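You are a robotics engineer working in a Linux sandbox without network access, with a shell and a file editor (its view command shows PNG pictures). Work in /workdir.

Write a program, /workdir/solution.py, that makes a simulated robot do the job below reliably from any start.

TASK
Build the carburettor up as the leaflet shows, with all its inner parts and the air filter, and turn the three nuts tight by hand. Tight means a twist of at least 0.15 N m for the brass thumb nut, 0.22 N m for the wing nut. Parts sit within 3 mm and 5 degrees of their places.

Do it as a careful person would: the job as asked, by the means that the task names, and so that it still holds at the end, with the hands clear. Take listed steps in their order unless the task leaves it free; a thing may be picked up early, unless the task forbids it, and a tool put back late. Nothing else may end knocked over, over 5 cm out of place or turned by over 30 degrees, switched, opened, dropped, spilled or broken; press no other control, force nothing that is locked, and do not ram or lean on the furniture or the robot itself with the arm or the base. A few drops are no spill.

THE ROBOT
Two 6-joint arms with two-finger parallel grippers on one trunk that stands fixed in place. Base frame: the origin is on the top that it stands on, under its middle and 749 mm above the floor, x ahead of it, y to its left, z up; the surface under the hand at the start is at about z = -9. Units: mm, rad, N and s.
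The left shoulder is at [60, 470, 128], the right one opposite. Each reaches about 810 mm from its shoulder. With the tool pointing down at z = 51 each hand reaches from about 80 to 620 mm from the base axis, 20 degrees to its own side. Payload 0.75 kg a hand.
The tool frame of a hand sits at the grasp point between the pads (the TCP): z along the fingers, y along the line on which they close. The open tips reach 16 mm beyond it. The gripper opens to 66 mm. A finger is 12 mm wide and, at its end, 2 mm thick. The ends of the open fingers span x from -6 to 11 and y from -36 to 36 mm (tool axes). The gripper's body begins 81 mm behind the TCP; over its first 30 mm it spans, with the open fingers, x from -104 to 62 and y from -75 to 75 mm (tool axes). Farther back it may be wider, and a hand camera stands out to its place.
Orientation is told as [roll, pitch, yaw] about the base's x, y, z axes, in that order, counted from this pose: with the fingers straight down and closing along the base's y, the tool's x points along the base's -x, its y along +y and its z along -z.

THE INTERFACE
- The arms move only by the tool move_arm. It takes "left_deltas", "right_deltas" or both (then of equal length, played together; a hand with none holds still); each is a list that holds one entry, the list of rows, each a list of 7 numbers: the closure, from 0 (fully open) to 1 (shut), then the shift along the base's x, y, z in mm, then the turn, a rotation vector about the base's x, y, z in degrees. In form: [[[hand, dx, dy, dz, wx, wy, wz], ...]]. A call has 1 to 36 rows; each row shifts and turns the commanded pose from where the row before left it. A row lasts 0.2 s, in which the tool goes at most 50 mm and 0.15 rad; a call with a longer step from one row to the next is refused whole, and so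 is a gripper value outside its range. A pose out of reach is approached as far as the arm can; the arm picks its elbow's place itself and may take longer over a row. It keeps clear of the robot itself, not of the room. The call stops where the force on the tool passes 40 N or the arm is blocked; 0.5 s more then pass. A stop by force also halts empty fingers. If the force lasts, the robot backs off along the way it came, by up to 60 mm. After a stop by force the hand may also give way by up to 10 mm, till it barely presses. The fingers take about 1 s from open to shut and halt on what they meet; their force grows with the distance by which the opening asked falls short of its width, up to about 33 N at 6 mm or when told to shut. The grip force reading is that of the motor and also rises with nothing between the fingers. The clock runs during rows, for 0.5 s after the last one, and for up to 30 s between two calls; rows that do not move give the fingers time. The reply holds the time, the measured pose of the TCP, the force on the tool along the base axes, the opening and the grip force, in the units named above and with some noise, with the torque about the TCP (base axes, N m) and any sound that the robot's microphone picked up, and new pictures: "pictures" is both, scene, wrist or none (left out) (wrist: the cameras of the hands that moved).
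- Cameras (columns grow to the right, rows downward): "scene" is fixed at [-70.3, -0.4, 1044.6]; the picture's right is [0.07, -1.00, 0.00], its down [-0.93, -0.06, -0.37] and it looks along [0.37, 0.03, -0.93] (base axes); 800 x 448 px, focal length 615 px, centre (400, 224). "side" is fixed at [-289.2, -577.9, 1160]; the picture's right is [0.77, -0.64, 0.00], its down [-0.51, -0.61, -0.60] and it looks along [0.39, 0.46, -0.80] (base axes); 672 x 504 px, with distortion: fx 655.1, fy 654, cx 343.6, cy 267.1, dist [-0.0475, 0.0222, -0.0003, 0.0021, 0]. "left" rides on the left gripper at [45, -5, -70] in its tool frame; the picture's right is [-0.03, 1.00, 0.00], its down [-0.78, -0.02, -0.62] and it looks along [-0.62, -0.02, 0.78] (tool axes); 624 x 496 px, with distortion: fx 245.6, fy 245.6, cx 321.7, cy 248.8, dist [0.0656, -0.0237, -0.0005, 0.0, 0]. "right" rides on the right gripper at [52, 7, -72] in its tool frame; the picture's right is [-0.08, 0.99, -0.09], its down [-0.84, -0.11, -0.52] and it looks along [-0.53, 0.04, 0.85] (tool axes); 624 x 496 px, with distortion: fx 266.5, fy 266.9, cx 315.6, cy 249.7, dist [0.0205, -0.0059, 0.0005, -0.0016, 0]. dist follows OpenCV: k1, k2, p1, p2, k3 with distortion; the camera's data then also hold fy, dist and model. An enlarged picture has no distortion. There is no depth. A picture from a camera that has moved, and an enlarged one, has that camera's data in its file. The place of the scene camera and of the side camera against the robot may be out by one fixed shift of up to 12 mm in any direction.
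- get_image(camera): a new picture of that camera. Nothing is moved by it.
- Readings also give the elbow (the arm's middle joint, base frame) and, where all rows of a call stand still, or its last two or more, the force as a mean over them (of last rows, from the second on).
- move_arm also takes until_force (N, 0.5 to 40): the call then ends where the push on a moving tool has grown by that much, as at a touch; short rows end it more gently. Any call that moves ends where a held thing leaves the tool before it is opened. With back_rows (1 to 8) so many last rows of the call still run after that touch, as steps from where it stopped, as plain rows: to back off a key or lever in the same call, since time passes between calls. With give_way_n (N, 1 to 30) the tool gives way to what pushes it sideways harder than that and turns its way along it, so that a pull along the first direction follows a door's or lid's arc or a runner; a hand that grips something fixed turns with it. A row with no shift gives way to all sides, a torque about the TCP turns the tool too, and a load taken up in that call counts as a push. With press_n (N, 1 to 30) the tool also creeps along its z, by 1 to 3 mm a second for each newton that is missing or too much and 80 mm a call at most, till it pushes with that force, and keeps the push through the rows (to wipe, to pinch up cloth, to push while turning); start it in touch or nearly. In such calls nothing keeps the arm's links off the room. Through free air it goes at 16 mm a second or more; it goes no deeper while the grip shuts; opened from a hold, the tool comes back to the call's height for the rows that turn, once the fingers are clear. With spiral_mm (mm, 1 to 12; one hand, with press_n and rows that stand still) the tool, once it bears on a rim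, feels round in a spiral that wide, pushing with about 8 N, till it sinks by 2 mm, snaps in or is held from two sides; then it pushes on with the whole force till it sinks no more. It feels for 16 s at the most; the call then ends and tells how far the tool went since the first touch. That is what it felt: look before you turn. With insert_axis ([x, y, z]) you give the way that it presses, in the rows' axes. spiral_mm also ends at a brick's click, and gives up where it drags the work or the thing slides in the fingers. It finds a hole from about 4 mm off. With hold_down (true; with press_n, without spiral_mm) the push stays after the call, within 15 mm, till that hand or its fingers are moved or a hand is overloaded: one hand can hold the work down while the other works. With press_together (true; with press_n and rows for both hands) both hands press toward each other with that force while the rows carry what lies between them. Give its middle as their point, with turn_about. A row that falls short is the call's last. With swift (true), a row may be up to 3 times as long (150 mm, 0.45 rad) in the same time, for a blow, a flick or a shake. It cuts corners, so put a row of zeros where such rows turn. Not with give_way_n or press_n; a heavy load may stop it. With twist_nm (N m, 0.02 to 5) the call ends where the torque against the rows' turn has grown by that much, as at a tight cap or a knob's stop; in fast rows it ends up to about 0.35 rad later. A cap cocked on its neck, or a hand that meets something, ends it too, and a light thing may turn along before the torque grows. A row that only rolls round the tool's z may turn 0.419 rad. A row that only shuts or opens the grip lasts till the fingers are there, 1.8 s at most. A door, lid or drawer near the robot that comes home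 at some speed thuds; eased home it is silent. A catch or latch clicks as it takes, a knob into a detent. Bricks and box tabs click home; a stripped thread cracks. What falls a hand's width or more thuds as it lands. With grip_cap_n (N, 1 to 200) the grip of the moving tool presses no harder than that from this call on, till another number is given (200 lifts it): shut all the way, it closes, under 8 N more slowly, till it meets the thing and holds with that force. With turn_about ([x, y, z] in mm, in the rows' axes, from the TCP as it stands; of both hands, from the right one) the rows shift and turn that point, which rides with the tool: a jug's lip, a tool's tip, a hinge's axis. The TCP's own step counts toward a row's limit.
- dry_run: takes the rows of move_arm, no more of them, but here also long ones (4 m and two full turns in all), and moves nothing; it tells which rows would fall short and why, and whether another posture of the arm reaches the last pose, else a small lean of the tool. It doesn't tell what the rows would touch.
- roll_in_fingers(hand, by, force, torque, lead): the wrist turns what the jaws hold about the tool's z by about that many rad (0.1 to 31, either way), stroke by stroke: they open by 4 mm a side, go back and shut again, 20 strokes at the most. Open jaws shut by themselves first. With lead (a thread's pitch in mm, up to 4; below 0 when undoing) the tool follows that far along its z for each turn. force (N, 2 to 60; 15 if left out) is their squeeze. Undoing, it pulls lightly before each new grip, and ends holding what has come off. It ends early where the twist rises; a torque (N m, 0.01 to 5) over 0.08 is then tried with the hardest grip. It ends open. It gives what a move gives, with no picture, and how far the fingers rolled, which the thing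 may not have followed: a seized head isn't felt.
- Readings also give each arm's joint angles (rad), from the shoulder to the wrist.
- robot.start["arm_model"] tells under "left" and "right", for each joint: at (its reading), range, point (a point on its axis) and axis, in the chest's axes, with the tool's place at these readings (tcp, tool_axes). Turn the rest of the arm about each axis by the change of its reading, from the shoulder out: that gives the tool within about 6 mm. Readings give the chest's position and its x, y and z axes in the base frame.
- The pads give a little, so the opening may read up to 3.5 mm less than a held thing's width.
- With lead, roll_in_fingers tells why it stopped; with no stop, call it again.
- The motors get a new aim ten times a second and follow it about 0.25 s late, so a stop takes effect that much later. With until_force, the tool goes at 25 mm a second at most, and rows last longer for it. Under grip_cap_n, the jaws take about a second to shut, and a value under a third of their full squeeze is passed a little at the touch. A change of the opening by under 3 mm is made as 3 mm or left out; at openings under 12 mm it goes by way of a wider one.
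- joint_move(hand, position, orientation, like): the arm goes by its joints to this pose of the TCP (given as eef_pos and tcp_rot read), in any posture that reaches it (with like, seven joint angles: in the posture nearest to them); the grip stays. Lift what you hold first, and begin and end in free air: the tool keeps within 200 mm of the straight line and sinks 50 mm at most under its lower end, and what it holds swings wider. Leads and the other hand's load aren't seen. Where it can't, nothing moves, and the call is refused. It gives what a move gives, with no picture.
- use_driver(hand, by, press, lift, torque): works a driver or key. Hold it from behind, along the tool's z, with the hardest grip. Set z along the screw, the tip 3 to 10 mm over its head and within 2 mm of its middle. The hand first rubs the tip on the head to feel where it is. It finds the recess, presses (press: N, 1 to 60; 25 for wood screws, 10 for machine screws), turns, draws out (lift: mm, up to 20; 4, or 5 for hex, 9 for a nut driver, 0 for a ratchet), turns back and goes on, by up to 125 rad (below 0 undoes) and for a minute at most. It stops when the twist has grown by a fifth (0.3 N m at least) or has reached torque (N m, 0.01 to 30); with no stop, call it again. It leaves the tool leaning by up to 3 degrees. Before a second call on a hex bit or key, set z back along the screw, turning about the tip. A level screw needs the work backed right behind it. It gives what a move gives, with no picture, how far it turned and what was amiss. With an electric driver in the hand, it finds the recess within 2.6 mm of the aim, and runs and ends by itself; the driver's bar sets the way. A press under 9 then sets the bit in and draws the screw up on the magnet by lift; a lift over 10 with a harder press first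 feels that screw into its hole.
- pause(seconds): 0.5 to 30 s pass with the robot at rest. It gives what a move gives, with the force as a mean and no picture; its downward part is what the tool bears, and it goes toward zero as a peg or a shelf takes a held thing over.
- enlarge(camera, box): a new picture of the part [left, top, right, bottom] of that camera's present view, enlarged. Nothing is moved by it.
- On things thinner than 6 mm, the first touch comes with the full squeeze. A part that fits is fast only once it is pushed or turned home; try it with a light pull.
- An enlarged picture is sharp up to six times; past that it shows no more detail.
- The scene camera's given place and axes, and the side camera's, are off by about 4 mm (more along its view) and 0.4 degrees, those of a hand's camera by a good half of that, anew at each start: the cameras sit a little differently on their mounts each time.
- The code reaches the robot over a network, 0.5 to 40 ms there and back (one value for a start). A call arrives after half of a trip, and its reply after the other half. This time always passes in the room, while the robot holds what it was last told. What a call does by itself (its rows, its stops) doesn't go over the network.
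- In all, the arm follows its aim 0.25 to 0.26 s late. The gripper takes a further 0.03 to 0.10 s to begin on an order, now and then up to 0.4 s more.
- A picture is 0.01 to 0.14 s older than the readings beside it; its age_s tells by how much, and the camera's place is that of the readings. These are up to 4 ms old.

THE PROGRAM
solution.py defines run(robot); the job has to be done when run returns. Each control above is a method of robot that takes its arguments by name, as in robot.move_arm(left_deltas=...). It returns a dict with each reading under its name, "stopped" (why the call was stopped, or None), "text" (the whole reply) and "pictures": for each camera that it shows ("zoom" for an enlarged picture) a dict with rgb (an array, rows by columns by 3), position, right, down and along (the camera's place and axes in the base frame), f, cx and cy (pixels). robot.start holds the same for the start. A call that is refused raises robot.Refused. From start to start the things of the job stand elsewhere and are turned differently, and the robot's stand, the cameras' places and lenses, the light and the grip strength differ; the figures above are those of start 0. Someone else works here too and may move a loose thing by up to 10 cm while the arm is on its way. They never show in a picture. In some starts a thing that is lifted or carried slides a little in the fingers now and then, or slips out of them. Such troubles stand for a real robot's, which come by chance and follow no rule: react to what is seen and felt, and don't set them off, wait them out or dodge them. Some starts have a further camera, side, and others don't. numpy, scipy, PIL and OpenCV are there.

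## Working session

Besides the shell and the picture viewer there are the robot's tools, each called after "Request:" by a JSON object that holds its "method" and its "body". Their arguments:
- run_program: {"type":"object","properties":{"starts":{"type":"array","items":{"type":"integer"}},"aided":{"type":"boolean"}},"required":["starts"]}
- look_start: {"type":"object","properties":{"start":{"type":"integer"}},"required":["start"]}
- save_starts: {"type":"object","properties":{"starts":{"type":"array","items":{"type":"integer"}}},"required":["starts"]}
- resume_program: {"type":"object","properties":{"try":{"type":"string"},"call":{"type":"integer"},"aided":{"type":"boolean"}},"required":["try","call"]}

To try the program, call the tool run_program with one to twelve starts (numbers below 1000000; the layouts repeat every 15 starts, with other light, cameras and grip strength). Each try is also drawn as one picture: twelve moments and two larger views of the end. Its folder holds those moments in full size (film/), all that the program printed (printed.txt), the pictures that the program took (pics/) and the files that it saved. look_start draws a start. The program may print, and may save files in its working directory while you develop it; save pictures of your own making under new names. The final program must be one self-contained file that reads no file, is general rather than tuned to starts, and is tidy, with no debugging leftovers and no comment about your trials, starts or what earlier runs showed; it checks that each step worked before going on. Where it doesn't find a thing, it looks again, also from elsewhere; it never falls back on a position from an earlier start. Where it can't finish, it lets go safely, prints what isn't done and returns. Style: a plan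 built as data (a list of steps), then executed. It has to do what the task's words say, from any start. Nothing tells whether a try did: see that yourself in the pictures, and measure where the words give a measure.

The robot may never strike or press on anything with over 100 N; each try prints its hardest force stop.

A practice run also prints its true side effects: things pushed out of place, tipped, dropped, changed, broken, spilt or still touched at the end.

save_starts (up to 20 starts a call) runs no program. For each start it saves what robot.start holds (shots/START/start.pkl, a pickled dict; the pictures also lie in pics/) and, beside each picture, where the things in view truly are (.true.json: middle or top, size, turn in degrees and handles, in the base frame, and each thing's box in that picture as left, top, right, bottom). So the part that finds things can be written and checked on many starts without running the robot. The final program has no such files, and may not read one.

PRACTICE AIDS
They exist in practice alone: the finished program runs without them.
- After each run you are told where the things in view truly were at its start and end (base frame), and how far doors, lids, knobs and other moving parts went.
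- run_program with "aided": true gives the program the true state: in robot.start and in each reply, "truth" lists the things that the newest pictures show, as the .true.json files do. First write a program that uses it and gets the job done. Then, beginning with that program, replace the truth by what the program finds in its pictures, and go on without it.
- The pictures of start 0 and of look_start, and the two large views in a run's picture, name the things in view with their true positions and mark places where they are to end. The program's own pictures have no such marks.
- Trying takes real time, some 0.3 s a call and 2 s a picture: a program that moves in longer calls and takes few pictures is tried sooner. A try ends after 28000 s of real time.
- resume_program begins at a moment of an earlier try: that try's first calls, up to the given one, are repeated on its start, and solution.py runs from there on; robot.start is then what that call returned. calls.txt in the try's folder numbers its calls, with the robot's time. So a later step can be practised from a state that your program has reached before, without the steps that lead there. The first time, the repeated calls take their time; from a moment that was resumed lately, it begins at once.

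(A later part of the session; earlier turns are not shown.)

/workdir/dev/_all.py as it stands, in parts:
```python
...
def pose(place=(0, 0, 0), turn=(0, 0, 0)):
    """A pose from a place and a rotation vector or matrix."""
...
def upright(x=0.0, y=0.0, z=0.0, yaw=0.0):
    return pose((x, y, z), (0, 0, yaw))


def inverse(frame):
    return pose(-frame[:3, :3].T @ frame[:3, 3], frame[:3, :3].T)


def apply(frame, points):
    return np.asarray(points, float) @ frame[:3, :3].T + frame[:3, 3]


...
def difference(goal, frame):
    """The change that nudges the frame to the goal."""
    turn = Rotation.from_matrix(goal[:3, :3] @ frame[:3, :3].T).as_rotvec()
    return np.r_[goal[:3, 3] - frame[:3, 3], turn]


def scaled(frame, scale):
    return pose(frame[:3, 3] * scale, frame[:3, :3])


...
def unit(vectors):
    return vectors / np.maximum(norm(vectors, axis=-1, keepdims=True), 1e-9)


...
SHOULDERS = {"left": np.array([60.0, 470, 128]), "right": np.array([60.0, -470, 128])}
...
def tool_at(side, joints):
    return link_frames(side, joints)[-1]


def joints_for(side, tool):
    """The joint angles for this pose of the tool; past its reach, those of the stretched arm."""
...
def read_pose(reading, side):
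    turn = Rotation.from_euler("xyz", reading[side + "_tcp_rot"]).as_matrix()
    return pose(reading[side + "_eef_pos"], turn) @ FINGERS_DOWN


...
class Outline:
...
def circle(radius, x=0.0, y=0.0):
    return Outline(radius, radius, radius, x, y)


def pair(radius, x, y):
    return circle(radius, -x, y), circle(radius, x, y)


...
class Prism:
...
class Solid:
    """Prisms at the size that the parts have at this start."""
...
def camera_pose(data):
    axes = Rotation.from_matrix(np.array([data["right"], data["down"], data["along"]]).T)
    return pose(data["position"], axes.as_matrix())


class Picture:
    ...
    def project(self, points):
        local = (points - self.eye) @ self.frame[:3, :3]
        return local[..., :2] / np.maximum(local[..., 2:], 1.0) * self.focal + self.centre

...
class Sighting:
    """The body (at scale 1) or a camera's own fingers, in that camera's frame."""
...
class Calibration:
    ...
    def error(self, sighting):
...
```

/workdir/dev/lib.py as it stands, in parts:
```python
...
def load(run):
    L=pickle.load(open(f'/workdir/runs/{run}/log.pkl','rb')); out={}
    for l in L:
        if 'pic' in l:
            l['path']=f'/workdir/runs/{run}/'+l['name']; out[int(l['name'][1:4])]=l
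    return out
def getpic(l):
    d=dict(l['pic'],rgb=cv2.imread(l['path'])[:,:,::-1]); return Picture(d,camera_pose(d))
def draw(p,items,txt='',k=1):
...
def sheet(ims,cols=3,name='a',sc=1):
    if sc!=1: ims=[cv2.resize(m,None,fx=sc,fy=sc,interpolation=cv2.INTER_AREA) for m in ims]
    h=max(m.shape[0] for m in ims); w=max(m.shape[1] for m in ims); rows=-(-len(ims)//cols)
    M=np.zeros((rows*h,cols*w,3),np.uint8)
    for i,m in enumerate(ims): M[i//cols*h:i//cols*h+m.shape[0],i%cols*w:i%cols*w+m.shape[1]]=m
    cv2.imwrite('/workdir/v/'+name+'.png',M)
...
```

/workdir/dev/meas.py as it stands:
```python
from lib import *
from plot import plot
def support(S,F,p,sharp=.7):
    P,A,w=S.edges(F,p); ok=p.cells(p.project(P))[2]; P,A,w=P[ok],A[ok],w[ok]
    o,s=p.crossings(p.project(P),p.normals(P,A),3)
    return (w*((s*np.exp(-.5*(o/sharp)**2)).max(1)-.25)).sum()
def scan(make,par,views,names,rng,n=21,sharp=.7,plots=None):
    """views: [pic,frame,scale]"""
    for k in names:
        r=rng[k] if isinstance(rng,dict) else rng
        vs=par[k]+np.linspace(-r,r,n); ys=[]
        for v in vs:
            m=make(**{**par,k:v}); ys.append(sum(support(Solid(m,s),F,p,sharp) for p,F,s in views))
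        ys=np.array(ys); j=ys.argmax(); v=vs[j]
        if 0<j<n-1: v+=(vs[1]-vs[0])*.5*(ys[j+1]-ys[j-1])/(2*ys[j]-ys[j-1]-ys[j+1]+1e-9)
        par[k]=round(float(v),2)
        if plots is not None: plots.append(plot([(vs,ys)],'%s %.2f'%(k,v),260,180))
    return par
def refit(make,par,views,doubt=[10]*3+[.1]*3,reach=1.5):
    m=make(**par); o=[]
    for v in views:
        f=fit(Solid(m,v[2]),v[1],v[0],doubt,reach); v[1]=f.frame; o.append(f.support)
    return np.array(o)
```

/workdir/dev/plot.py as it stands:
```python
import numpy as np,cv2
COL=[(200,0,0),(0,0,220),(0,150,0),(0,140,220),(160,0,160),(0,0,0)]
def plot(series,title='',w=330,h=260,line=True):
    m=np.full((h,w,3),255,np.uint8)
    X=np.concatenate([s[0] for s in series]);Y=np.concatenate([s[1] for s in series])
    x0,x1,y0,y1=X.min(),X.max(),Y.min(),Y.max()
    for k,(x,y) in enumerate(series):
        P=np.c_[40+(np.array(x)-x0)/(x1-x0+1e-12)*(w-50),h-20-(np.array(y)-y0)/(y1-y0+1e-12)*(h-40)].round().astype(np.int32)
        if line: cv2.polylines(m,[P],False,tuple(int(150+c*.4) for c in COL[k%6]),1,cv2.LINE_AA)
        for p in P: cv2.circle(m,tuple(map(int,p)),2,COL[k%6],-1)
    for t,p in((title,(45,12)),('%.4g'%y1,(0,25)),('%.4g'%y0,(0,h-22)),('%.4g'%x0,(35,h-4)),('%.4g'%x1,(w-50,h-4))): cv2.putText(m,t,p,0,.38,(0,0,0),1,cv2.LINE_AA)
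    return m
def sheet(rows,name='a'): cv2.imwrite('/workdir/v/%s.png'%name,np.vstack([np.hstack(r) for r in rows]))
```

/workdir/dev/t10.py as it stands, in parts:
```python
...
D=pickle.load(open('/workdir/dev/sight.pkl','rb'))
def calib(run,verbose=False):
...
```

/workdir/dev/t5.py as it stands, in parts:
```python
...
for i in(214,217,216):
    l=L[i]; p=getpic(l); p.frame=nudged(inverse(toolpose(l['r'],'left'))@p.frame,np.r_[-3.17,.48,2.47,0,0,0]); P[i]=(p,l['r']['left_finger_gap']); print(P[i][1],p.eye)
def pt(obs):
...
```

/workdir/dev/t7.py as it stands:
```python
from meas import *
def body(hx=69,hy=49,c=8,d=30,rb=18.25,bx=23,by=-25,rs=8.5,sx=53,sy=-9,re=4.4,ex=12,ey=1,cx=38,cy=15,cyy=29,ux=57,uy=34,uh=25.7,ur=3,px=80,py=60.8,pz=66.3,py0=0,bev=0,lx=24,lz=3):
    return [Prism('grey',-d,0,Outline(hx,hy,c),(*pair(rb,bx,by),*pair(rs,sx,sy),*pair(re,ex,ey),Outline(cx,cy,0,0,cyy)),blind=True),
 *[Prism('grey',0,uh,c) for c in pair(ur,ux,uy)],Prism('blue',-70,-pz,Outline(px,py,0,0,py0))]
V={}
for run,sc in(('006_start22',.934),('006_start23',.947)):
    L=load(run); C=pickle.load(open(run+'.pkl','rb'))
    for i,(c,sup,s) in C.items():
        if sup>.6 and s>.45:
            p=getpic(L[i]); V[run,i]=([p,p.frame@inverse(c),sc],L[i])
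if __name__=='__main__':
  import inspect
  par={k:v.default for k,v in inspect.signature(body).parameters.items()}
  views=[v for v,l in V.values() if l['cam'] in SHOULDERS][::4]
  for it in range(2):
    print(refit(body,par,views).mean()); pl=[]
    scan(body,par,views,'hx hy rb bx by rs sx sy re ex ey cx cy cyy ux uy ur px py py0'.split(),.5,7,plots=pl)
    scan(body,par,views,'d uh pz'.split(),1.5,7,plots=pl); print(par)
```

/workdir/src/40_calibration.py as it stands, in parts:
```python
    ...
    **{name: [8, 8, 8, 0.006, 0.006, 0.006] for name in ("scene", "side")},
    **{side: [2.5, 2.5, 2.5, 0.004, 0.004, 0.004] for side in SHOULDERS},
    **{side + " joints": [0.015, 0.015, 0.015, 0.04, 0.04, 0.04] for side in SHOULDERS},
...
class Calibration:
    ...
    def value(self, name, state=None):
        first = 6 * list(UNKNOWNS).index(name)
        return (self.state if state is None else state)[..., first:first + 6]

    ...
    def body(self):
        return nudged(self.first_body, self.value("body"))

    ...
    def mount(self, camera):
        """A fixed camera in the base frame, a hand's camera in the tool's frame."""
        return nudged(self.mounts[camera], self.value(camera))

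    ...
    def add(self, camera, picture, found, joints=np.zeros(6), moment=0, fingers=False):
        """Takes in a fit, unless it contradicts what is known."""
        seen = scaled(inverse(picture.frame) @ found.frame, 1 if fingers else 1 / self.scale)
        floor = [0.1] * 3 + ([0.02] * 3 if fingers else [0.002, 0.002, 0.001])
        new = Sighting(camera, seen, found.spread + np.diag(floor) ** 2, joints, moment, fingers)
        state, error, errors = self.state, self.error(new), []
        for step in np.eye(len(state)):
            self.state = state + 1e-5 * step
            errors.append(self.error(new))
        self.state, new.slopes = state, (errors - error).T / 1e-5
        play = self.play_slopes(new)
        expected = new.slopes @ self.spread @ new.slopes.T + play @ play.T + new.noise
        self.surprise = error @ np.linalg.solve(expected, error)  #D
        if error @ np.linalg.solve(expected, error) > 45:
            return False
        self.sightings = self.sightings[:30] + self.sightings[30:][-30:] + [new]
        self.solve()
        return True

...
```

View /workdir/v/a.png

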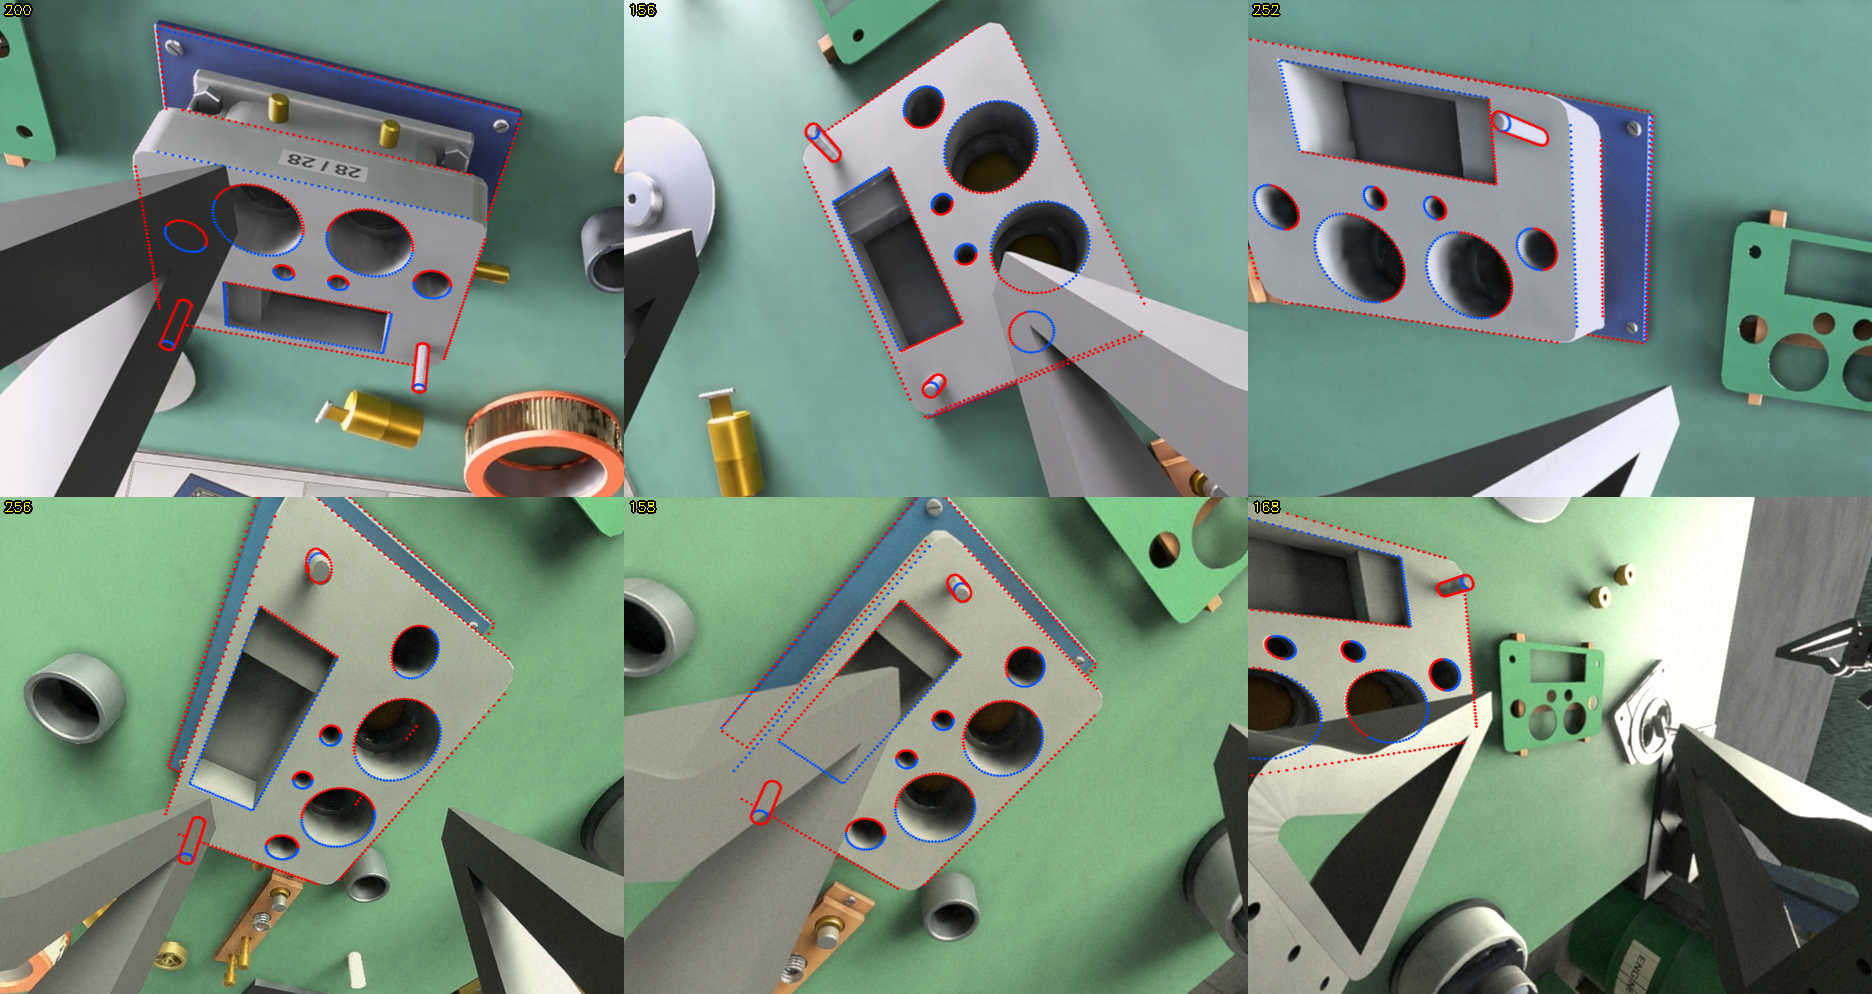

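```bash
cd /workdir/dev && export OMP_NUM_THREADS=1 && sed -i 's/^PLAY = .*/PLAY = 0.001/; s/found.spread + np.diag(floor)/3 * found.spread + np.diag(floor)/' ../src/40_calibration.py && cat > t12.py <<'E'
from t7 import *
import t10, inspect
par={k:v.default for k,v in inspect.signature(body).parameters.items()}; par.update(rb=18.15,rs=8.4,re=4.3,cx=38.2,cy=15.1,ur=2.95)
for it in range(3):
    M=body(**par); CC={run:t10.calib(run)[0] for run in t10.D}; D={}; views=[]
    for (run,i),(v,l) in V.items():
        C=CC[run]; cam=l['cam']; q=joints_for(cam,read_pose(l['r'],cam)) if cam in SHOULDERS else np.zeros(6); p=v[0]
        p.frame=tool_at(cam,q+C.value(cam+' joints'))@C.mount(cam) if cam in SHOULDERS else C.mount(cam)
        f=fit(Solid(M,C.scale),C.body,p,[3]*3+[.005]*3,2); f=fit(Solid(M,C.scale),f.frame,p,[10]*3+[.1]*3,0)
        D.setdefault(run,[]).append((cam,scaled(inverse(p.frame)@f.frame,1/C.scale),f.spread,q,i,f.frame))
        if cam in SHOULDERS: views.append([p,fit(Solid(M,C.scale),C.body,p,[3]*3+[.0003]*3,2).frame,C.scale])
    t10.D=D
    for run in D:
        C,E=t10.calib(run); print(run,np.sqrt((E**2).mean(0)),len(C.sightings),C.evidence,C.scale,C.body[:3,3],C.value('left')[:3],C.value('right')[:3])
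    if it<2:
        scan(body,par,views[::2],'hx hy px py py0'.split(),.6,7); scan(body,par,views[::2],'d uh pz'.split(),1.5,7); print({k:par[k] for k in 'hx hy px py py0 d uh pz'.split()})
pickle.dump(D,open('sight.pkl','wb'))
E
time python t12.py
```

```text
006_start22 [0.42 0.37 0.34 0.17 0.21 0.11] 47 1450.251258239648 0.9354797664884507 [313.6   75.48  62.45] [-3.11  0.52  2.68] [ 0.94  0.8  -0.12]
006_start23 [0.64 0.71 0.99 0.35 0.14 0.14] 33 886.3098074380002 0.9434977330082889 [267.88  59.72  60.36] [ 1.61  1.77 -6.3 ] [-2.08 -0.49  1.17]
{'hx': 68.96, 'hy': 48.96, 'px': 79.96, 'py': 60.81, 'py0': -0.03, 'd': 29.93, 'uh': 25.77, 'pz': 66.81}
006_start22 [0.36 0.41 0.32 0.17 0.2  0.1 ] 47 1466.3022993974591 0.9355732439874487 [313.4   75.54  62.25] [-3.1   0.51  2.77] [ 0.86  0.73 -0.08]
006_start23 [0.62 0.7  0.98 0.34 0.15 0.14] 33 890.5251258260733 0.9440885649731419 [267.83  59.83  60.79] [ 1.67  1.72 -6.56] [-2.12 -0.54  1.26]
{'hx': 68.93, 'hy': 48.94, 'px': 79.99, 'py': 60.78, 'py0': -0.07, 'd': 29.91, 'uh': 25.75, 'pz': 66.91}
006_start22 [0.38 0.41 0.32 0.17 0.19 0.1 ] 47 1474.1362792840064 0.9356671476372945 [313.31  75.51  62.34] [-3.14  0.51  2.69] [ 0.81  0.65 -0.18]
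006_start23 [0.61 0.69 0.95 0.32 0.14 0.15] 33 904.005046067096 0.9442931215463423 [267.87  59.78  61.09] [ 1.7   1.61 -6.77] [-2.1  -0.61  1.1 ]
real	0m30.136s
user	0m29.851s
sys	0m0.236s
```

```bash
cd /workdir/dev && sed -i 's/\[2.5, 2.5, 2.5, 0.004/[3, 2.5, 3.5, 0.004/' ../src/40_calibration.py && sed -i '1i import os; os.environ["OMP_NUM_THREADS"]="1"; os.environ["OPENBLAS_NUM_THREADS"]="1"' lib.py && cat > data.py <<'E'
from meas import *
import t10, inspect, json
CC={run[-2:]:t10.calib(run)[0] for run in t10.D}
def truth(s):
    d={}
    for c in('scene','side','left','right'):
        for t in json.load(open(f'/workdir/shots/{s}/pics/000_{c}.true.json'))['things']: d[t['name'],tuple(t['centre'])]=t
    return list(d.values())
def pics(tag,runs=('006_start22','007_start22','006_start23'),cams=SHOULDERS):
    for run in runs:
        C=CC[run[-2:]]
        for i,l in load(run).items():
            cam=l['cam']
            if l['tag']==tag and cam in cams:
                p=getpic(l); p.frame=C.mount(cam)
                if cam in SHOULDERS: p.frame=tool_at(cam,joints_for(cam,read_pose(l['r'],cam))+C.value(cam+' joints'))@p.frame
                yield p,l,C,int(run[-2:])
def defaults(f): return {k:v.default for k,v in inspect.signature(f).parameters.items()}
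E
cat > t13.py <<'E'
from data import *
ims=[]
for p,l,C,s in pics('fing'):
    if 'dist' in l['pic'] and l['pic']['dist'] is not None and np.any(l['pic']['dist']): continue
    p.frame=C.mount(l['cam']); g=l['r'][l['cam']+'_finger_gap']; m=p.rgb[:,:,::-1].copy()
    if s==23 and g<50: continue
    for sg in(-1,1):
        sec=[(16,-1,9,1.3),(-20,-11,19,8.2),(-40,-16.5,24.5,16)]
        P=np.array([[(a,0,z),(b,0,z),(b,t,z),(a,t,z)] for z,a,b,t in sec],float); P[...,1]=sg*(P[...,1]+g/2); U=(p.project(P)*16).astype(np.int32)
        cv2.polylines(m,list(U),True,(0,0,255),1,cv2.LINE_AA,4); cv2.polylines(m,[u.copy() for u in U.transpose(1,0,2)],False,(0,0,255),1,cv2.LINE_AA,4)
    cv2.putText(m,'%d %s %.1f'%(s,l['cam'],g),(4,14),0,.45,(0,255,255),1); ims.append(m)
sheet(ims[:4]+ims[-2:])
E
python t13.py
```

```text
(no output)
```

View /workdir/v/a.png

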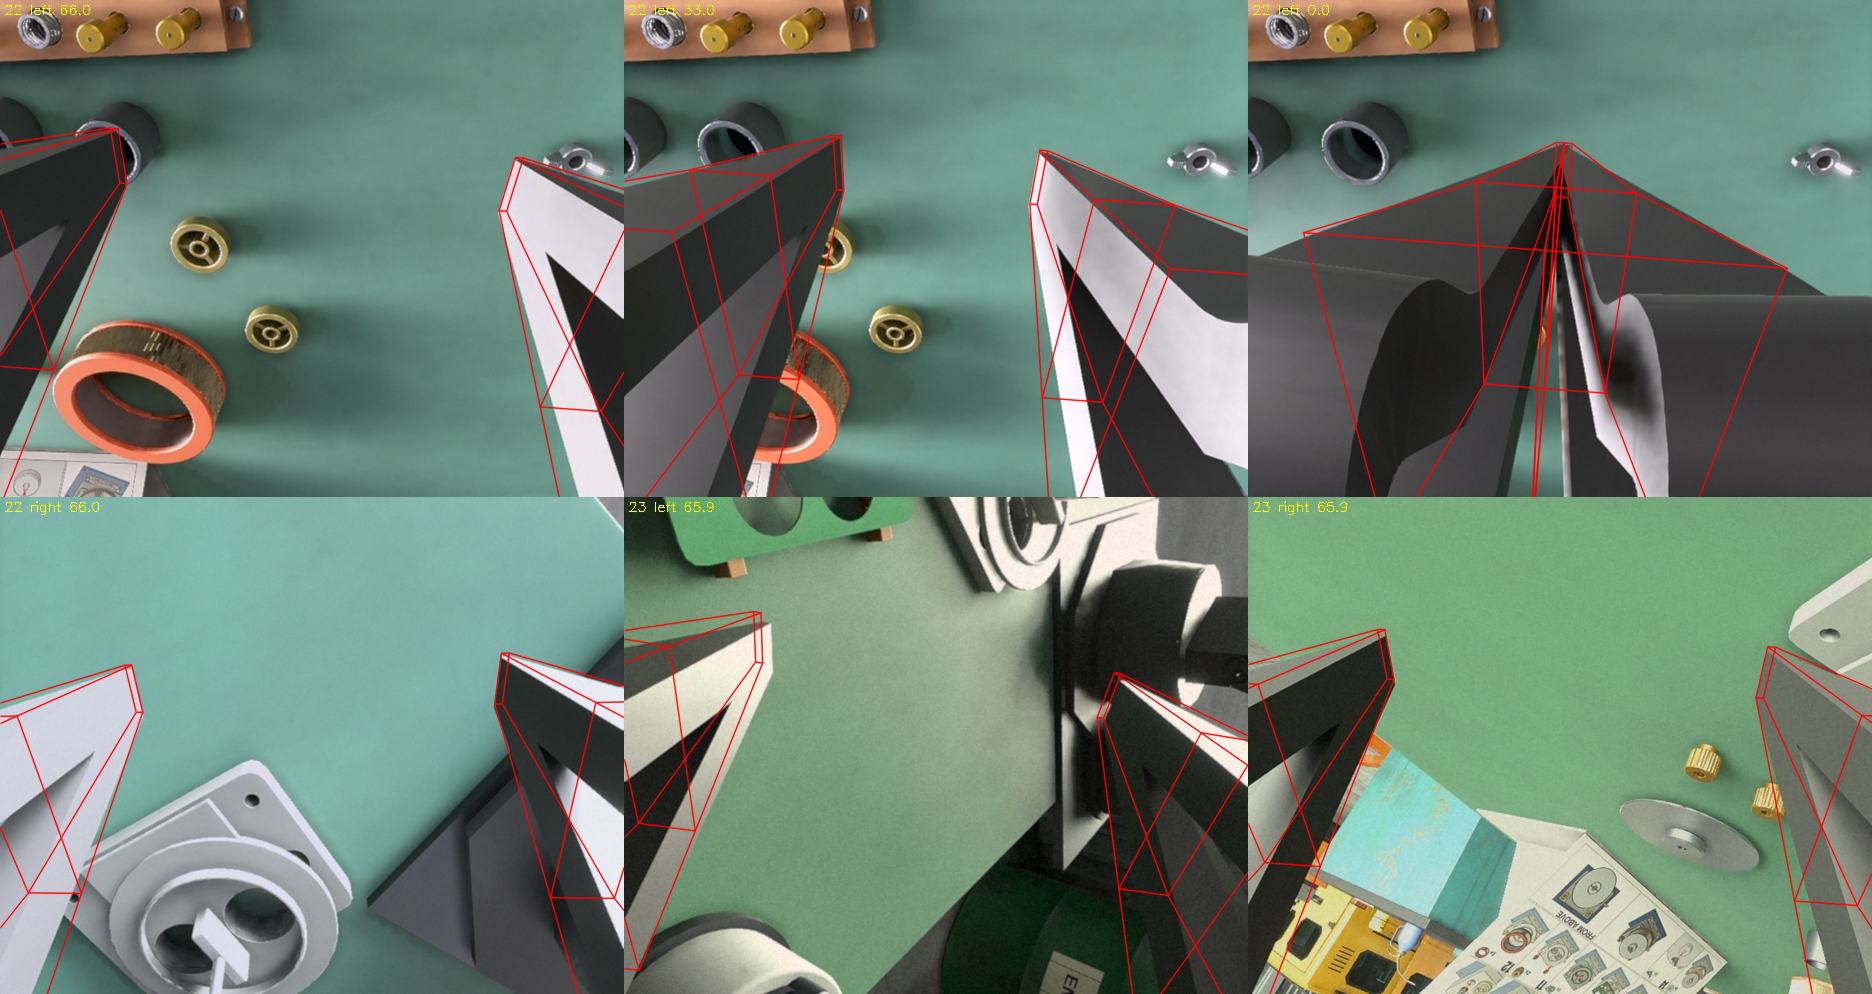

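```bash
cd /workdir/dev && cat > t14.py <<'E'
from data import *
import meas
class Fg:
    def __init__(s,g,z=16,a=-1,b=9,y0=0,t0=1,A=-11,B=19,Y=1.3,T=8.2):
        c=np.array([[(a,y0,z),(b,y0,z),(b,t0,z)],[(A,Y,-20),(B,Y,-20),(B,T,-20)]])+(0,g/2,0); s.c=[c,c*(1,-1,1)]
    def edges(s,F,p):
        ends=[e for f in s.c for e in [(f[0,0],f[0,1])]+[(f[0,k],f[1,k]) for k in range(3)]]
        P=np.concatenate([np.linspace(*e,22)[1:-1] for e in ends]); A=np.repeat([unit(b-a) for a,b in ends],20,0)
        return apply(F,P),A,np.ones(len(P))
par=dict(z=16,a=-1,b=9,y0=0,t0=1,A=-11,B=19,Y=1.3,T=8.2); W=[]
for p,l,C,s in pics('fing'):
    if np.any(l['pic'].get('dist')): continue
    p.frame=C.mount(l['cam']); g=l['r'][l['cam']+'_finger_gap']; W.append([p,pose(),g,s==23 and l['cam']=='left'])
for it in range(4):
    for w in W:
        f=fit(Fg(w[2],**par),w[1],w[0],[3]*3+[.004]*3,2.5,centre=pose()); w[1]=f.frame
        if it in(3,): print(w[2],'%.2f'%f.support,difference(f.frame,pose())*[1,1,1,57,57,57],np.sqrt(np.diag(f.spread))[:3])
    for k in 'z a b y0 t0 A Y B T'.split():
        vs=par[k]+np.linspace(-1,1,21)*(1.5 if k in 'AB' else .6)
        ys=[sum(support(Fg(g,**{**par,k:v}),F,p) for p,F,g,_ in W) for v in vs]; par[k]=round(float(vs[np.argmax(ys)]),2)
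    print(par,np.mean([w[1][:3,3] for w in W if not w[3] and w[2]>20],0))
E
time python t14.py
```

```text
{'z': 16.0, 'a': -1.12, 'b': 8.94, 'y0': 0.0, 't0': 1.12, 'A': -9.95, 'B': 19.0, 'Y': 1.3, 'T': 8.32} [-0.31 -0.05  0.01]
{'z': 16.0, 'a': -1.12, 'b': 8.88, 'y0': 0.0, 't0': 1.3, 'A': -9.8, 'B': 19.0, 'Y': 1.3, 'T': 8.32} [-0.43 -0.04 -0.04]
{'z': 16.0, 'a': -1.24, 'b': 8.88, 'y0': 0.0, 't0': 1.3, 'A': -9.65, 'B': 19.0, 'Y': 1.3, 'T': 8.38} [-0.44 -0.05 -0.02]
66.0 0.74 [-0.33 -0.07 -0.21  0.13  0.17  0.01] [0.05 0.08 0.11]
33.0 0.64 [-0.16 -0.17 -0.08  0.01 -0.06 -0.06] [0.08 0.1  0.22]
0.0 0.31 [-0.04  0.46  0.27 -0.18 -0.18  0.04] [ 5.66  0.15 14.09]
66.0 0.70 [-0.59  0.08  0.03  0.23  0.01 -0.14] [0.06 0.1  0.13]
33.0 0.62 [-0.55 -0.17  0.13 -0.32 -0.06  0.  ] [0.12 0.06 0.25]
0.0 0.38 [ 0.24 -0.5  -0.93  0.14 -0.02 -0.04] [ 4.66  0.7  10.53]
65.9 0.71 [-1.49  1.83  0.25  0.11  0.05 -0.15] [0.06 0.11 0.15]
33.1 0.64 [-1.38  1.92  0.92 -0.1  -0.37  0.04] [0.11 0.1  0.28]
0.0 0.33 [-1.09  1.79 -0.7  -0.17 -0.07 -0.03] [ 4.97  0.59 11.02]
65.9 0.71 [-0.6   0.15 -0.03  0.22 -0.11 -0.27] [0.06 0.1  0.12]
32.8 0.62 [-0.43 -0.1  -0.01 -0.34 -0.25 -0.02] [0.11 0.05 0.24]
0.0 0.28 [-1.    0.39  0.2   0.11  0.02  0.12] [ 5.34  0.61 10.99]
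{'z': 16.0, 'a': -1.3, 'b': 8.88, 'y0': 0.0, 't0': 1.3, 'A': -9.65, 'B': 19.0, 'Y': 1.3, 'T': 8.38} [-0.44 -0.05 -0.03]
real	0m5.836s
user	0m5.711s
sys	0m0.048s
```

```bash
cd /workdir/dev && cat > t15.py <<'E'
from data import *
C=CC['23']; print(C.state.reshape(-1,6)*1e3,np.sqrt(np.diag(C.spread)).reshape(-1,6)[4]*1e3)
L=load('006_start23')
for cam,seen,spread,q,i,F in t10.D['006_start23']:
    if cam=='left':
        l=L[i]; print(i,C.error(Sighting(cam,seen,None,q,0,False))*[1,1,1,57.3,57.3,57.3],q,difference(inverse(read_pose(l['r'],cam))@camera_pose(l['pic']),C.mounts[cam])*[1,1,1,57,57,57])
E
python t15.py
```

```text
[[   22.03   -96.29   446.97     0.       0.       0.8 ]
 [  -15.47     0.       0.       0.       0.       0.  ]
 [-3633.08 -9318.66 -4884.5      0.58    -4.41    -7.16]
 [ 2395.95 -9849.36 -5494.55    -1.26    -2.05    -2.45]
 [ 1720.93  1602.61 -6981.48     9.84     2.08    -0.41]
 [-2105.39  -607.72  1066.93    -1.25    -9.44     0.32]
 [   11.92     2.38    -3.56   -25.94    15.14   -22.12]
 [    4.07     1.58    -2.82   -17.22     2.83    14.13]] [362.92 423.57 636.8    1.16   1.17   3.97]
140 [ 0.51  0.22 -1.51 -0.01  0.82 -0.24] [-1.2   0.07 -0.2   0.03  1.72  0.56] [ 0.19 -0.35 -0.07  0.   -0.15 -0.03]
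142 [ 0.97 -0.45 -0.52  0.06 -0.05  0.04] [-1.21  0.38 -0.63 -0.02  1.73 -2.08] [-0.11 -0.17 -0.18 -0.13  0.01 -0.04]
144 [-0.37  1.34 -1.7   0.16 -0.45 -0.04] [-0.91  0.5  -0.71 -0.18  2.04  0.83] [ 0.03 -0.16 -0.11 -0.04 -0.14 -0.02]
146 [ 0.48  0.08  0.5  -0.19  0.23 -0.02] [-1.18  0.63 -0.87  0.03  1.88  3.05] [ 0.15 -0.17 -0.3  -0.15 -0.09 -0.02]
148 [-0.04 -0.19  0.6  -0.22  0.25 -0.06] [-1.19  0.63 -0.85  0.03  1.86  3.05] [ 0.08 -0.28 -0.29 -0.11 -0.1  -0.02]
150 [-0.05  0.01  0.55 -0.13  0.27  0.14] [-1.21  0.83 -1.28  0.04  2.1   2.91] [ 0.3  -0.27 -0.25 -0.11 -0.12 -0.02]
152 [ 0.1  -0.04  0.73 -0.13  0.64  0.05] [-1.21  0.77 -1.07  0.06  2.    3.05] [-0.09 -0.27  0.01 -0.18 -0.07  0.03]
154 [-0.16  0.24  1.05  0.15  0.3   0.09] [-1.19  0.89 -1.36  0.    2.11  2.66] [-0.07 -0.5  -0.02 -0.18 -0.03 -0.01]
156 [-0.24  0.54 -0.28  0.05  0.1  -0.04] [-1.03  0.4  -0.38 -0.22  1.35  3.06] [ 0.2   0.02 -0.09 -0.15 -0.07 -0.02]
158 [-0.28  0.38 -0.14  0.15  0.12 -0.02] [-1.03  0.4  -0.39 -0.22  1.36  3.06] [-0.24 -0.24 -0.14 -0.16 -0.05  0.04]
168 [-1.49 -0.98  3.14  1.13 -0.1   0.48] [-1.23  0.02  0.43  0.29  0.25  1.7 ] [ 0.16 -0.28 -0.03 -0.08 -0.16 -0.07]
```

```bash
cd /workdir/dev && cat > t16.py <<'E'
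from data import *
np.set_printoptions(precision=2)
L=load('006_start22'); print(L[140]['pic'])
for run in t10.D:
    L=load(run); C=CC[run[-2:]]; st=pickle.load(open('/workdir/shots/%s/start.pkl'%run[-2:],'rb'))
    for cam in SHOULDERS:
        m=st['arm_model'][cam]; at=np.array(m['at'])[[0,1,3,4,5,6]]-[0,0,np.pi/2,0,0,0]
        if cam=='left': at*=[-1,1,1,-1,1,-1]
        M0=inverse(tool_at(cam,at))@camera_pose(st['pictures'][cam])
        d=np.array([difference(inverse(read_pose(l['r'],cam))@camera_pose(l['pic']),M0) for l in L.values() if l['cam']==cam])*[1,1,1,1e3,1e3,1e3]; print(run,cam,d.mean(0),d.std(0), m['tcp'],tool_at(cam,at)[:3,3]-[0,0,128])
    print(t10.calib(run)[0].evidence)
    t10.D[run]=[(cam,seen,spread,joints_for(cam,camera_pose(L[i]['pic'])@inverse(C.mounts[cam])) if cam in SHOULDERS else q,i,F) for cam,seen,spread,q,i,F in t10.D[run]]
    C,E=t10.calib(run); print(run,np.sqrt((E**2).mean(0)),len(C.sightings),C.evidence,C.scale,C.body[:3,3],C.value('left')[:3],C.value('right')[:3])
E
python t16.py
```

```text
{'position': array([259.7, 188.5, 309.3]), 'right': array([ 0.92, -0.37, -0.1 ]), 'down': array([-0.26, -0.79,  0.55]), 'along': array([-0.29, -0.48, -0.83]), 'f': 599.2, 'cx': 41.3, 'cy': 410.3, 'age_s': 0.106}
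006_start22 left [ 0.06 -0.02  0.1   0.09  1.    0.73] [0.16 0.16 0.14 0.7  0.52 0.63] [310.0, 368.1, 184.0] [309.95 368.11 183.87]
006_start22 right [-0.11 -0.01  0.19  0.56  0.58 -0.59] [0.15 0.16 0.15 0.72 0.7  0.66] [395.5, -469.7, 76.3] [ 395.47 -469.7    76.23]
1473.2044876268424
006_start22 [0.34 0.33 0.38 0.17 0.18 0.1 ] 47 1488.7542801181476 0.9353338067924937 [313.51  75.47  61.99] [-3.23  0.48  2.83] [ 1.01  0.91 -0.2 ]
006_start23 left [-0.07  0.09 -0.15 -1.12 -0.49  0.2 ] [0.15 0.17 0.13 1.05 1.16 0.92] [284.6, 306.8, 207.7] [284.56 306.84 207.57]
006_start23 right [ 0.13 -0.06  0.09 -0.6   0.07 -0.63] [0.15 0.22 0.18 1.09 0.97 0.64] [394.9, -469.4, 75.8] [ 394.91 -469.44   75.78]
906.0782013435436
006_start23 [0.77 0.66 0.95 0.31 0.13 0.13] 33 902.647454695506 0.9444145170195727 [268.    59.84  61.78] [ 1.66  1.78 -7.12] [-2.32 -0.5   0.48]
```

```bash
cd /workdir/dev && cat > t17.py <<'E'
from data import *
def tube(c,b,t,r,h=0,bev=0,y=0,frame=None): return Prism(c,b,t,circle(r,0,y),(circle(h,0,y),) if h else (),bev,frame=pose() if frame is None else frame)
def choke(r=17.6,h=14,t=30,bev=.7): return [tube('dark',0,t,r,h,bev)]
def venturi(r=17.5,h=12.8,t=15,b=2,bev=.7,hr=5.5,hh=3.5,ht=12,hb=4,sw=1.2,st=10): return [tube('brass',b,t,r,h,bev),tube('brass',hb,ht,hr,hh),*[Prism('brass',st-2,st,Outline(3.3,sw,0,9,0),frame=upright(yaw=k*120*DEG)) for k in range(3)]]
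def emulsion(r=4,hr=6,hb=25,t=37,bev=1): return [tube('brass',10,hb,r),tube('brass',hb,t,hr,0,bev)]
def spring(r=7.6,h=5.4,t=16): return [tube('grey',6,t,r,h)]
def plunger(r=8,bt=9,hr=6,t=21,bev=.7): return [tube('brass',5,bt,r,0,bev),tube('grey',bt,t,hr,0,bev)]
def strainer(r=7.2,hr=7.8,hb=25,t=36,bev=.7): return [tube('white',0,hb,r),tube('white',hb,t,hr,0,bev)]
def nut(r=9.7,h=3.1,t=19,cr=7,ct=4.5): return [tube('brass',0,ct,cr,h),tube('brass',ct,t,r,h)]
def element(r=60,h=44,t=38,c=3): return [tube('orange',0,c,r,h),tube('',c,t-c,r-1.5,h+1.5),tube('orange',t-c,t,r,h)]
def lid(r=62,d=3,kr=17,t=17,h=3.5,bev=1): return [tube('grey',0,d,r,h),tube('grey',d-bev,t,kr,h,bev)]
def gasket(hx=69,hy=49,t=1.6,rb=18.4,rs=8.75,re=6.6,ru=3.6,cx=38.2,cy=15.1,cyy=29): return [Prism('green',0,t,Outline(hx,hy,8),(*pair(rb,23,-25),*pair(rs,53,-9),*pair(re,12,1),*pair(ru,57,34),Outline(cx,cy,0,0,cyy)))]
def cover(hx=69,hy=49,t=8,ru=3.6,rs=8.5,bx=41,by=19,byy=29,bt=16,fr=61,fb=16,ft=20,cr=43,ch=39,ct=27,rb=18,gx=3,gy=18,gt=36,st=76): return [Prism('grey',0,t,Outline(hx,hy,8),(*pair(rb,23,-25),*pair(rs,53,-9),*pair(ru,57,34))),Prism('grey',t,bt,Outline(bx,by,0,0,byy)),Prism('grey',fb,ft,circle(fr,0,-25),pair(rb,23,-25)),tube('grey',ft,ct,cr,ch,0,-25),Prism('grey',ft,gt,Outline(gx,gy,0,0,-25)),tube('grey',gt,st,3,0,0,-25)]
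def float_(r=13.3,a=-36,b=16,bev=1.5,z=13.4,w=8,az=21,pr=2,px=34,pz=29,pl=13,tl=.4): 
    L=np.hypot(px-b,pz-az)/2; return [tube('brass',a,b,r,0,bev,frame=pose((0,0,z),(0,np.pi/2,0))),Prism('brass',-.7,.7,Outline(L,w),frame=pose(((px+b)/2,0,(pz+az)/2),(0,-np.arctan2(pz-az,px-b),0))),tube('grey',-pl,pl,pr,frame=pose((px,0,pz),(np.pi/2,0,0)))]
def wing(r=7,h=2.8,t=9,bev=.6,w=1.5,a=7,b=3.5,x=10,z=11,an=.8): return [tube('grey',0,t,r,h,bev),*[Prism('grey',-b,b,Outline(a,w),frame=upright(yaw=k*np.pi)@pose((x,0,z),(0,-an,0))) for k in(0,1)]]
MK=dict(choke=choke,venturi=venturi,emulsion=emulsion,spring=spring,plunger=plunger,strainer=strainer,nut=nut,element=element,lid=lid,gasket=gasket,cover=cover,float=float_,wing=wing)
def views(tag):
    out=[]
    for p,l,C,s in pics(tag):
        if s==23 and l['cam']=='left': continue
        if tag=='wing': F=upright(383,487,-5.5,-110*DEG)
        else:
            t=[t for t in truth(s) if tag in t['name']][-1]; F=upright(*t['centre'][:2],t['foot_top_z'][0],t['yaw']*DEG)
            if tag=='cover': F=F@upright(0,18.5*C.scale)
        g=l['r'][l['cam']+'_finger_gap']; T=p.frame@inverse(C.mount(l['cam']))
        for sg in(-1,1):
            P=np.array([(x,sg*(g/2+y),z) for z,a,b,t in [(16.5,-2,9,1.5),(-20,-11,19,8.4),(-40,-16.5,24.5,17)] for x in(a,b) for y in(-.5,t)])
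            cv2.fillConvexPoly(p.masked,cv2.convexHull(p.project(apply(T,P)).astype(np.int32)),1)
        out.append([p,F,C.scale])
    return out
if __name__=='__main__':
  ims=[]
  for tag in sys.argv[1:]:
    mk=MK[tag]; par=defaults(mk); W=views(tag); F0=[w[1] for w in W]
    for it,(rng,sh) in enumerate([(2.5,1.5),(1.2,1.2),(.4,1)]):
        sup=[]
        for w,F in zip(W,F0):
            f=fit(Solid(mk(**par),w[2]),w[1],w[0],[9 if tag=='wing' else 1,9 if tag=='wing' else 1,.1,.0005,.0005,.1],9 if tag=='wing' else 3,centre=F); w[1]=f.frame; sup.append(f.support)
        scan(mk,par,W,list(par),{k:min(rng,abs(v)*.6) if k not in('an','tl') else rng*.1 for k,v in par.items()},11,sh)
    print(tag,par,np.array(sup),np.mean([difference(w[1],F)[:3] for w,F in zip(W,F0)],0),F0[0][2,3])
    ims+=[draw(w[0],[(Solid(mk(**par),w[2]),w[1])]) for w in (W[1],W[min(3,len(W)-1)])]
  sheet(ims,4,sc=.75)
E
time python t17.py choke venturi emulsion spring plunger strainer nut element lid gasket
```

```text
choke {'r': 17.9, 'h': 11.58, 't': 30.12, 'bev': 0.28} [0.23 0.15 0.19] [ 0.66 -0.68  0.  ] -6.0
venturi {'r': 15.0, 'h': 10.62, 't': 18.46, 'b': 4.27, 'bev': 0.23, 'hr': 9.22, 'hh': 0.22, 'ht': 13.76, 'hb': 6.88, 'sw': 1.05, 'st': 9.21} [0.32 0.31 0.34 0.33] [ 1.65 -1.19  0.01] -6.0
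emulsion {'r': 1.57, 'hr': 3.49, 'hb': 27.7, 't': 37.17, 'bev': 1.24} [0.16 0.24 0.33 0.37] [ 0.71 -0.69  0.01] -3.0
spring {'r': 5.72, 'h': 3.95, 't': 14.6} [0.42 0.43 0.28] [ 1.13 -1.03 -0.  ] -3.0
plunger {'r': 5.74, 'bt': 11.32, 'hr': 6.0, 't': 20.46, 'bev': 0.27} [0.4  0.73 0.35 0.3 ] [ 2.05 -0.67  0.01] -3.0
strainer {'r': 7.4, 'hr': 7.89, 'hb': 26.5, 't': 38.49, 'bev': 0.08} [0.62 0.32 0.13 0.62] [ 2.11 -1.79  0.02] -6.0
nut {'r': 9.61, 'h': 3.7, 't': 18.97, 'cr': 6.84, 'ct': 4.91} [0.48 0.57 0.56 0.74 0.59 0.59 0.6 ] [ 1.25 -1.08  0.02] -6.0
element {'r': 58.19, 'h': 45.54, 't': 40.74, 'c': 4.08} [0.43 0.44 0.49 0.44] [ 2.92 -2.62  0.12] -6.0
lid {'r': 62.08, 'd': 4.94, 'kr': 18.94, 't': 16.05, 'h': 3.48, 'bev': 1.18} [0.76 0.67 0.78 0.15 0.79 0.84 0.68] [ 1.15 -1.74 -0.01] -6.0
gasket {'hx': 69.34, 'hy': 49.17, 't': 1.63, 'rb': 18.51, 'rs': 8.82, 're': 6.61, 'ru': 3.57, 'cx': 38.06, 'cy': 15.06, 'cyy': 29.22} [0.26 0.92 0.87 0.86 0.91 0.93 0.88] [ 0.75 -1.46  0.14] 5.0
real	0m21.916s
user	0m21.598s
sys	0m0.138s
```

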